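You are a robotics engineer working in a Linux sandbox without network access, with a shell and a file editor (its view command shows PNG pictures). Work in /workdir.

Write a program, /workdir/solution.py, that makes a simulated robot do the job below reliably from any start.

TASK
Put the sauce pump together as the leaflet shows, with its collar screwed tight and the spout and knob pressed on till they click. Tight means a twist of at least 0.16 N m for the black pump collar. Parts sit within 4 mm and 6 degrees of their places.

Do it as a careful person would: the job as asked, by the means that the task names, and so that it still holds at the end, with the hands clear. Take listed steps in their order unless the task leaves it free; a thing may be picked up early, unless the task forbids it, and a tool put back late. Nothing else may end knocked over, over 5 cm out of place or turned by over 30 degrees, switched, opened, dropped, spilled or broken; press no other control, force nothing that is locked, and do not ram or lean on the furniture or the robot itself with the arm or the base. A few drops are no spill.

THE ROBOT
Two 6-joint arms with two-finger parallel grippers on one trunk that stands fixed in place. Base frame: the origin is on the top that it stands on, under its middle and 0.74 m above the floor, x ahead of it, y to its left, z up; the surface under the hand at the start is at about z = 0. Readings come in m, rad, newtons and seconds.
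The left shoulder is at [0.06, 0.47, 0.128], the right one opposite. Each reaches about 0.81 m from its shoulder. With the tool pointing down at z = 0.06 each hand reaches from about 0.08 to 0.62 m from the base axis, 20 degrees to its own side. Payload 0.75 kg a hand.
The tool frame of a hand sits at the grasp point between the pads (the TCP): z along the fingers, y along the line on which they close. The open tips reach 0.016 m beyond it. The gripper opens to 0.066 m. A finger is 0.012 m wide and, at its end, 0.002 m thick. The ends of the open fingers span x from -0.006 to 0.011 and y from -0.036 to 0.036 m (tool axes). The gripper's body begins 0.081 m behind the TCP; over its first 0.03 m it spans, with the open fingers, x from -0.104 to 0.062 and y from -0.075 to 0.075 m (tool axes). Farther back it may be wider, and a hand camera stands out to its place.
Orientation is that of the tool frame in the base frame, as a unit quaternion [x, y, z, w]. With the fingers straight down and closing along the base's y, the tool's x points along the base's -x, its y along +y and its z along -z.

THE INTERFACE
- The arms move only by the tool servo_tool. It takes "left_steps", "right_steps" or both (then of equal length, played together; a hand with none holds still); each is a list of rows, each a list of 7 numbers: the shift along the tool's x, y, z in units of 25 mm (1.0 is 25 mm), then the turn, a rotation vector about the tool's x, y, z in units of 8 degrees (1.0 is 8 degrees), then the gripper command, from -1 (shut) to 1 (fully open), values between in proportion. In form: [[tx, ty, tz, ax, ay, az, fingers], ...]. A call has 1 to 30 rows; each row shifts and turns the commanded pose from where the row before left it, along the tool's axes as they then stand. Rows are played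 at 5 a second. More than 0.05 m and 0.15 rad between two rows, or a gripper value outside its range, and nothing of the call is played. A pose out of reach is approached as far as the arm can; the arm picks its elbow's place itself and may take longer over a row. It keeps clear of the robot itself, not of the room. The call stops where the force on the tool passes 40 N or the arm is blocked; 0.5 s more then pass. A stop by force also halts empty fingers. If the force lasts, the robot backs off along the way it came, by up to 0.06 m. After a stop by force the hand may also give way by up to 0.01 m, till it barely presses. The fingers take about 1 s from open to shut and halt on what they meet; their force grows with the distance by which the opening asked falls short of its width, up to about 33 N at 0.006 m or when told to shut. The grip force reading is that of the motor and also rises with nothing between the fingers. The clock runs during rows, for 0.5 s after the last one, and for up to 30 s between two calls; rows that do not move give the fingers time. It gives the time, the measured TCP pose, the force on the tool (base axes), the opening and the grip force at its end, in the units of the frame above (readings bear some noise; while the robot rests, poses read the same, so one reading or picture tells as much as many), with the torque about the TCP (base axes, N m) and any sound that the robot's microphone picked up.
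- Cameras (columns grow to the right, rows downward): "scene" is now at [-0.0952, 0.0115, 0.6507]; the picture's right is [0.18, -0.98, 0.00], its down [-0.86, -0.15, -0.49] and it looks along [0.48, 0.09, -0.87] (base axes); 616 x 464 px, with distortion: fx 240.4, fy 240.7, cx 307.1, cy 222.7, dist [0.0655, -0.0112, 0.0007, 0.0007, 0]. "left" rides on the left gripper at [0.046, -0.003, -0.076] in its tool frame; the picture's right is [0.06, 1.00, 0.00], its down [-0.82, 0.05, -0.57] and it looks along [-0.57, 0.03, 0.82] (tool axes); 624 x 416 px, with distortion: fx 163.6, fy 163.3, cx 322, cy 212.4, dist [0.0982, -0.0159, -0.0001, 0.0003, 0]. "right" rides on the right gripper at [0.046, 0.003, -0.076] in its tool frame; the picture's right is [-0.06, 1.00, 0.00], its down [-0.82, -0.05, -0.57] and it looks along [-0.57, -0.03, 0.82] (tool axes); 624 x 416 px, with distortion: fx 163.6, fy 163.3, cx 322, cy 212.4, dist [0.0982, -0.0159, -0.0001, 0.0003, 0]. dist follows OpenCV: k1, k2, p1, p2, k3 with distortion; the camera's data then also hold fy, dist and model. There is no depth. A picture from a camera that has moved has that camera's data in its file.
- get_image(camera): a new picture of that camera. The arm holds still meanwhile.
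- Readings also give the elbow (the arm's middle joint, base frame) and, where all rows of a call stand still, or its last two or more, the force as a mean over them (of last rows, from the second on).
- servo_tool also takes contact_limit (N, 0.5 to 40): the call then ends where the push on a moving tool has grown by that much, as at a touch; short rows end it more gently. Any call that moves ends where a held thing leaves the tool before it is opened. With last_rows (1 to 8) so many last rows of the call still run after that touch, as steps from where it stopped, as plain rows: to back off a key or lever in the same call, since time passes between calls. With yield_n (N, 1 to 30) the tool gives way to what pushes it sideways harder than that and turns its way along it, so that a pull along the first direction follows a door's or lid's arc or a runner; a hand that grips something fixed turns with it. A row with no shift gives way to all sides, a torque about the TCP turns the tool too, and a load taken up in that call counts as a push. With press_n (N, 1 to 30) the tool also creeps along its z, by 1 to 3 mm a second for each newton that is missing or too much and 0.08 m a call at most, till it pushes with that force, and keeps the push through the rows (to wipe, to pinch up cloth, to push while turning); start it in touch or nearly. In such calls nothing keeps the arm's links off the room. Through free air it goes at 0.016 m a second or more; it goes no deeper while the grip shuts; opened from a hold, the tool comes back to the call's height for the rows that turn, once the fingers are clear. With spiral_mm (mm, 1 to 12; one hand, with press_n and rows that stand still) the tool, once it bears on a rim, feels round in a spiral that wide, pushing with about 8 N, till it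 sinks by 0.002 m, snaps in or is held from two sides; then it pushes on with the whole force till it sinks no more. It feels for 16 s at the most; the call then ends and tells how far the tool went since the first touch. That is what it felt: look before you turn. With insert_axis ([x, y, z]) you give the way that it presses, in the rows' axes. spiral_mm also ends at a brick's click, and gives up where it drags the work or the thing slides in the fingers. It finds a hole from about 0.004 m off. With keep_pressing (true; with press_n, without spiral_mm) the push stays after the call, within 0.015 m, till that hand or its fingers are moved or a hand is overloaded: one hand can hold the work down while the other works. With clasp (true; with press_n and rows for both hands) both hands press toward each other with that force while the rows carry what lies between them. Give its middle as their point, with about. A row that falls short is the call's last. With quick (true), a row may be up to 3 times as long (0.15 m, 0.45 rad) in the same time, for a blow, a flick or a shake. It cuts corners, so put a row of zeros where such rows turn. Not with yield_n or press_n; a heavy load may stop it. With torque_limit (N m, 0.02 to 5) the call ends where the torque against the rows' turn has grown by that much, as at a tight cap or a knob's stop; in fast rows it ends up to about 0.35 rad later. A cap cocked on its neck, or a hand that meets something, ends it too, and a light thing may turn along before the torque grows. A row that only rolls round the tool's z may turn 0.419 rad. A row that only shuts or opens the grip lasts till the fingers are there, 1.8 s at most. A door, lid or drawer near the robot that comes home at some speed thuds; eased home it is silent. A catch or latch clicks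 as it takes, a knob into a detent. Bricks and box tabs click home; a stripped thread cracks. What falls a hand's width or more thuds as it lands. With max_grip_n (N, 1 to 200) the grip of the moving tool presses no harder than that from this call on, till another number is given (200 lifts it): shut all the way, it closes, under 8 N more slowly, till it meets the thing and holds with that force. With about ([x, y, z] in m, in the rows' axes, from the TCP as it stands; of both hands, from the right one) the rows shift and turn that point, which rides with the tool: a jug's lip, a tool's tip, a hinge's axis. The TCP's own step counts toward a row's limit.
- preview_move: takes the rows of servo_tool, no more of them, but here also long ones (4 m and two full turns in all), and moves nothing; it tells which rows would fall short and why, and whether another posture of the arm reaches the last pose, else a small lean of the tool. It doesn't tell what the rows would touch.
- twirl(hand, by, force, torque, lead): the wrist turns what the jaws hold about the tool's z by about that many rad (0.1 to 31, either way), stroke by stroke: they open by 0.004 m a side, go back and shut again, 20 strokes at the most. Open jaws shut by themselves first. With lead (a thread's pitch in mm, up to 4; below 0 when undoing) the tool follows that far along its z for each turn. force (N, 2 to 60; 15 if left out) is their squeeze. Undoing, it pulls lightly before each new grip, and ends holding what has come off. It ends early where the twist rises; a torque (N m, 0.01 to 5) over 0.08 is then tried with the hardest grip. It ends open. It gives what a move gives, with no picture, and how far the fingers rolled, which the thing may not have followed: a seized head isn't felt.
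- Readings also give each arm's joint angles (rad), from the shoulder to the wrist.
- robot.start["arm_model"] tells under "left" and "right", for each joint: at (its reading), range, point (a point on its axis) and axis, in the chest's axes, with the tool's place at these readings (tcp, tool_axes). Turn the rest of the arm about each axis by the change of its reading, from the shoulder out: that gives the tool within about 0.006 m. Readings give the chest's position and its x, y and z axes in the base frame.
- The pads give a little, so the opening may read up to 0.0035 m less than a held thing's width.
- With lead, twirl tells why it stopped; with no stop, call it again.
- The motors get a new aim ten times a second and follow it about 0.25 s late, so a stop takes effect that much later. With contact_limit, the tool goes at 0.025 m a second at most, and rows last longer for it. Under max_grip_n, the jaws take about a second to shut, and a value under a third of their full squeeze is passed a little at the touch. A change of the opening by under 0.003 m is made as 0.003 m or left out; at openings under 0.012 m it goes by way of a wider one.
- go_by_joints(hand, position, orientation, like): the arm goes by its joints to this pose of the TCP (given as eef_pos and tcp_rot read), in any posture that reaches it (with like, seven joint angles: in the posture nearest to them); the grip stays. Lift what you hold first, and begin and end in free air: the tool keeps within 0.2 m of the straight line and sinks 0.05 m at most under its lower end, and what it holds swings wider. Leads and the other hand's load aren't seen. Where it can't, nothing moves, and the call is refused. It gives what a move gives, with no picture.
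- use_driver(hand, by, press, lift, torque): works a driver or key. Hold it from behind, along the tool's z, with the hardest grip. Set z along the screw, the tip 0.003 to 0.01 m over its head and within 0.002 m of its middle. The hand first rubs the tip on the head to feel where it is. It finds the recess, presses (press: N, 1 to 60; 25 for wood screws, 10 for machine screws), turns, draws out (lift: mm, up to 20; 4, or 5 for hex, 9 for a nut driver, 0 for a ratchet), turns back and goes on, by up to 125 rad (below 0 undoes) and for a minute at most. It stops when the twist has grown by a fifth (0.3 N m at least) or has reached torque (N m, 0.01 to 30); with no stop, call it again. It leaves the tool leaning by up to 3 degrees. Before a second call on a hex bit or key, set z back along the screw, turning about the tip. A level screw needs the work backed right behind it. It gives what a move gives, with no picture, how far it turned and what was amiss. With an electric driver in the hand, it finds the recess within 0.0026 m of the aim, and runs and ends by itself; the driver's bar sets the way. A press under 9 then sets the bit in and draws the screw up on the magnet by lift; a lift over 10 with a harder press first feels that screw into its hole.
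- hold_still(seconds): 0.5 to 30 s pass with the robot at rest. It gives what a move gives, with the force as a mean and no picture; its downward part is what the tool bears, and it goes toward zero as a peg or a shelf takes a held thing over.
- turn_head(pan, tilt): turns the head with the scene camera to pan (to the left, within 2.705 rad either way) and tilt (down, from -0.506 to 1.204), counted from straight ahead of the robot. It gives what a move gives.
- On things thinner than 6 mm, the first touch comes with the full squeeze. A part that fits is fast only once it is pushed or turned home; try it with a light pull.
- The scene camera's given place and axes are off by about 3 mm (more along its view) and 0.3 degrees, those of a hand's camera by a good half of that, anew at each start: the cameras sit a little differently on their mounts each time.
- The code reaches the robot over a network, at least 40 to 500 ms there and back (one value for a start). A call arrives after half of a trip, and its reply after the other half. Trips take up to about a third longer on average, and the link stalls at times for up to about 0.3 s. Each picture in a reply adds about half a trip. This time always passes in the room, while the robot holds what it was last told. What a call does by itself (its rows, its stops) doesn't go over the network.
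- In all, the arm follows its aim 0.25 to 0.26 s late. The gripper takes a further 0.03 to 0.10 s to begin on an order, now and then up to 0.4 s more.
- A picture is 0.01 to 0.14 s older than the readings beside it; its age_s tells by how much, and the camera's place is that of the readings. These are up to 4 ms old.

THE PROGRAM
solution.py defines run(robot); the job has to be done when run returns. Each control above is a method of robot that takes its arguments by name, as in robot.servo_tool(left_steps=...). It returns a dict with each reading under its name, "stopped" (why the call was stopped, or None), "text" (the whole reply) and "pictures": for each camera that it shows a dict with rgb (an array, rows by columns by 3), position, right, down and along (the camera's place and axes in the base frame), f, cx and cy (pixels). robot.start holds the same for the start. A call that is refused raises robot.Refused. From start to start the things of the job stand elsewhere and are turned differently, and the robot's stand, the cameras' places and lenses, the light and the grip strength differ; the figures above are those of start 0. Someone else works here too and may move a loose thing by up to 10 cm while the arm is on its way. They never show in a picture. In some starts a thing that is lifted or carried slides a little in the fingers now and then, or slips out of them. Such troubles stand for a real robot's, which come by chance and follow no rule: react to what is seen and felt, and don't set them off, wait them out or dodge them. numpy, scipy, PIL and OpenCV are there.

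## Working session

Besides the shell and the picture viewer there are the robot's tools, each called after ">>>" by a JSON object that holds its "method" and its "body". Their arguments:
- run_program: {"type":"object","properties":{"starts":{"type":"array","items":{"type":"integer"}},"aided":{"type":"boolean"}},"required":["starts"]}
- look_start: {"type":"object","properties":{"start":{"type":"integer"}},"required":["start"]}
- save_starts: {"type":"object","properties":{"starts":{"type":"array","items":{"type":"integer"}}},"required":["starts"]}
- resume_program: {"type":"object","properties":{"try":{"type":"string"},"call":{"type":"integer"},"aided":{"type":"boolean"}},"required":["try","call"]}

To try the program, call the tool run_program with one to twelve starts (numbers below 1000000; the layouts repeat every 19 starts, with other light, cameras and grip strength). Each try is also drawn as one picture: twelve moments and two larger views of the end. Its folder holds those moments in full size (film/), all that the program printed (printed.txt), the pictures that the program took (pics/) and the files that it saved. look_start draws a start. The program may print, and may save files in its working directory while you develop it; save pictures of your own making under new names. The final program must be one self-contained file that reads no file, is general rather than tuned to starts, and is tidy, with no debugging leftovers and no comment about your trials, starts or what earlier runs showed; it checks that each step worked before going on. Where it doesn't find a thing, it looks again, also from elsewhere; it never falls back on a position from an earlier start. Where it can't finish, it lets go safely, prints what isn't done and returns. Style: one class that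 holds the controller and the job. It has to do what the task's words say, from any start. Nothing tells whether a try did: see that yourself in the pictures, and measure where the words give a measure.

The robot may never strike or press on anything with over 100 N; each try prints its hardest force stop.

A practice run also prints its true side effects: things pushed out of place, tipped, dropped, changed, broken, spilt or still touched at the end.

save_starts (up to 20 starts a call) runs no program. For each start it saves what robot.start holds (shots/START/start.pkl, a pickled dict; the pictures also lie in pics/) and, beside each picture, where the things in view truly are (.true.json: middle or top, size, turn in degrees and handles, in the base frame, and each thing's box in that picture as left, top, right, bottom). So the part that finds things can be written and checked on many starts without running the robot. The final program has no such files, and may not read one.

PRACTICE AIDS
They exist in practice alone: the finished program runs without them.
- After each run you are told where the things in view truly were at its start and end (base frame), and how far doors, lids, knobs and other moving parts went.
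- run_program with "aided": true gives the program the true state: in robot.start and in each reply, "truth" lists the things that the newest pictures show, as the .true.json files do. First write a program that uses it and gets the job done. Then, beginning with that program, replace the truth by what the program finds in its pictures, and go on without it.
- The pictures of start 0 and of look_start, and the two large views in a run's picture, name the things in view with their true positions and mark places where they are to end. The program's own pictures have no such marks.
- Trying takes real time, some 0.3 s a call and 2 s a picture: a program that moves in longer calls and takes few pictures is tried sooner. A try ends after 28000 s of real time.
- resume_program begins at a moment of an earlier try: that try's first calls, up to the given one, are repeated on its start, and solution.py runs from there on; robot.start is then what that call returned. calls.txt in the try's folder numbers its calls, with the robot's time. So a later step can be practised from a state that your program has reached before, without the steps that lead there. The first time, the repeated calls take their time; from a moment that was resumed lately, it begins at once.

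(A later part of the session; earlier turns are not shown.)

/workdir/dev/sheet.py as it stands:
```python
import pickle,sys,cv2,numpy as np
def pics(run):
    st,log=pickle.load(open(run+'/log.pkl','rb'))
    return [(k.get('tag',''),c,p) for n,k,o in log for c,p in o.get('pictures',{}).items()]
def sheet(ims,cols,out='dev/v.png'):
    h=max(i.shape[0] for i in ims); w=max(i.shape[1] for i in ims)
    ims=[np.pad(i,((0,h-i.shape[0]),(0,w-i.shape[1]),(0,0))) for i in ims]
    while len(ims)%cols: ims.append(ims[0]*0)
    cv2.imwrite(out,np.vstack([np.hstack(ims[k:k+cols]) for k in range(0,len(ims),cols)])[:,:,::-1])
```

```bash
cd /workdir && python3 -c "
import cv2,glob,sys
sys.path.insert(0,'dev')
from sheet import sheet
f=['003_left','006_left','012_left','018_left','020_left','025_right','028_right','032_right','036_right']
ims=[cv2.imread('runs/004_start4/pics/%s.png'%k)[:,:,::-1] for k in f]
sheet(ims,3)
f=sorted(glob.glob('runs/003_start4/pics/0[23]*png'))
sheet([cv2.imread(k)[:,:,::-1] for k in f],3,'dev/v2.png')
"; cat runs/004_start4/printed.txt | head -50
```

```text
go right [ 0.3  -0.47  0.3 ] err [ 3.   0.2 -3.6] [-0.2292  0.573   0.    ] None 1.7
go left [0.3114 0.1128 0.1649] err [-2.3136  3.4584 -6.4462] [ 1.0587  0.8081 -0.0663] None 3.8
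PIC body top
go left [0.273  0.1505 0.1675] err [ 0.3708  0.4361 -8.6976] [1.3861 0.9864 0.3329] None 6.3
PIC body 45
go left [0.2674 0.1537 0.1375] err [ 0.3846  0.2136 -1.4115] [0.2369 0.2856 0.2798] None 9.1
PIC body 65
go left [0.2678 0.1539 0.28  ] err [ -0.6   0.2 -14.7] [1.8279 1.0537 0.2233] None 12.6
go left [0.1506 0.1561 0.0799] err [ 0.5679 -0.8034 -0.0082] [-0.4305 -0.1011  0.1555] None 14.1
PIC lid top
go left [0.1374 0.1905 0.0709] err [ 1.0488  1.4272 -3.6236] [1.0471 0.0073 0.3592] None 17.1
PIC lid 50
go left [0.1384 0.1919 0.28  ] err [  0.4   0.5 -11. ] [1.6036 0.3212 0.246 ] None 20.0
go left [ 0.1618 -0.061   0.1479] err [ 0.5588  2.6293 -8.3289] [1.202  0.0785 0.1818] None 22.5
PIC well top
go left [ 0.1556 -0.0283  0.1492] err [  0.7412   0.2708 -16.5396] [2.2411 0.5691 0.2513] None 24.9
PIC well 30
go left [0.3  0.47 0.3 ] err [ 3.2 -0.4 -3.3] [ 0.      0.573  -0.1146] None 28.1
go right [ 0.1661 -0.0055  0.143 ] err [-1.3052 -3.7811 -6.9605] [-1.2836  0.3448  0.1662] None 30.6
PIC well top r
go right [ 0.1648 -0.0093  0.28  ] err [  1.1   2.3 -13.4] [-1.8668  0.4905  0.0435] None 32.9
go right [ 0.29   -0.0986  0.0707] err [-0.7341 -1.5023 -1.6914] [-0.5687  0.1949  0.0168] None 34.7
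PIC knob
go right [ 0.2893 -0.1001  0.28  ] err [  0.5   0.8 -16.6] [-2.029   1.1891 -0.1268] None 36.9
go right [ 0.153  -0.2875  0.0508] err [-0.5922 -1.3531 -2.3405] [-0.7374  0.3993 -0.0628] None 39.0
PIC collar
go right [ 0.1524 -0.2889  0.28  ] err [ 0.  -0.3 -7.6] [-1.1135  0.636   0.0459] None 41.2
go right [ 0.3409 -0.2177  0.1743] err [-0.0974 -0.8173 -1.6854] [-0.2218  0.1522 -0.4459] None 43.9
PIC plunger
go right [ 0.3489 -0.2977  0.1028] err [-0.5706  0.3688 -0.3372] [-0.0501 -0.0022 -0.0542] None 45.7
PIC spout
go right [ 0.3483 -0.2973  0.28  ] err [ -0.6   0.2 -11.4] [-0.9778  1.32   -0.0855] None 49.2
go right [ 0.3717 -0.297   0.088 ] err [-4.1168 -1.8274 -4.9223] [-0.4317  0.6285  0.3243] None 50.9
PIC spout top
go right [ 0.3676 -0.2988  0.28  ] err [ -0.1  -0.9 -12.2] [-0.8687  2.0237 -0.291 ] None 53.1
```

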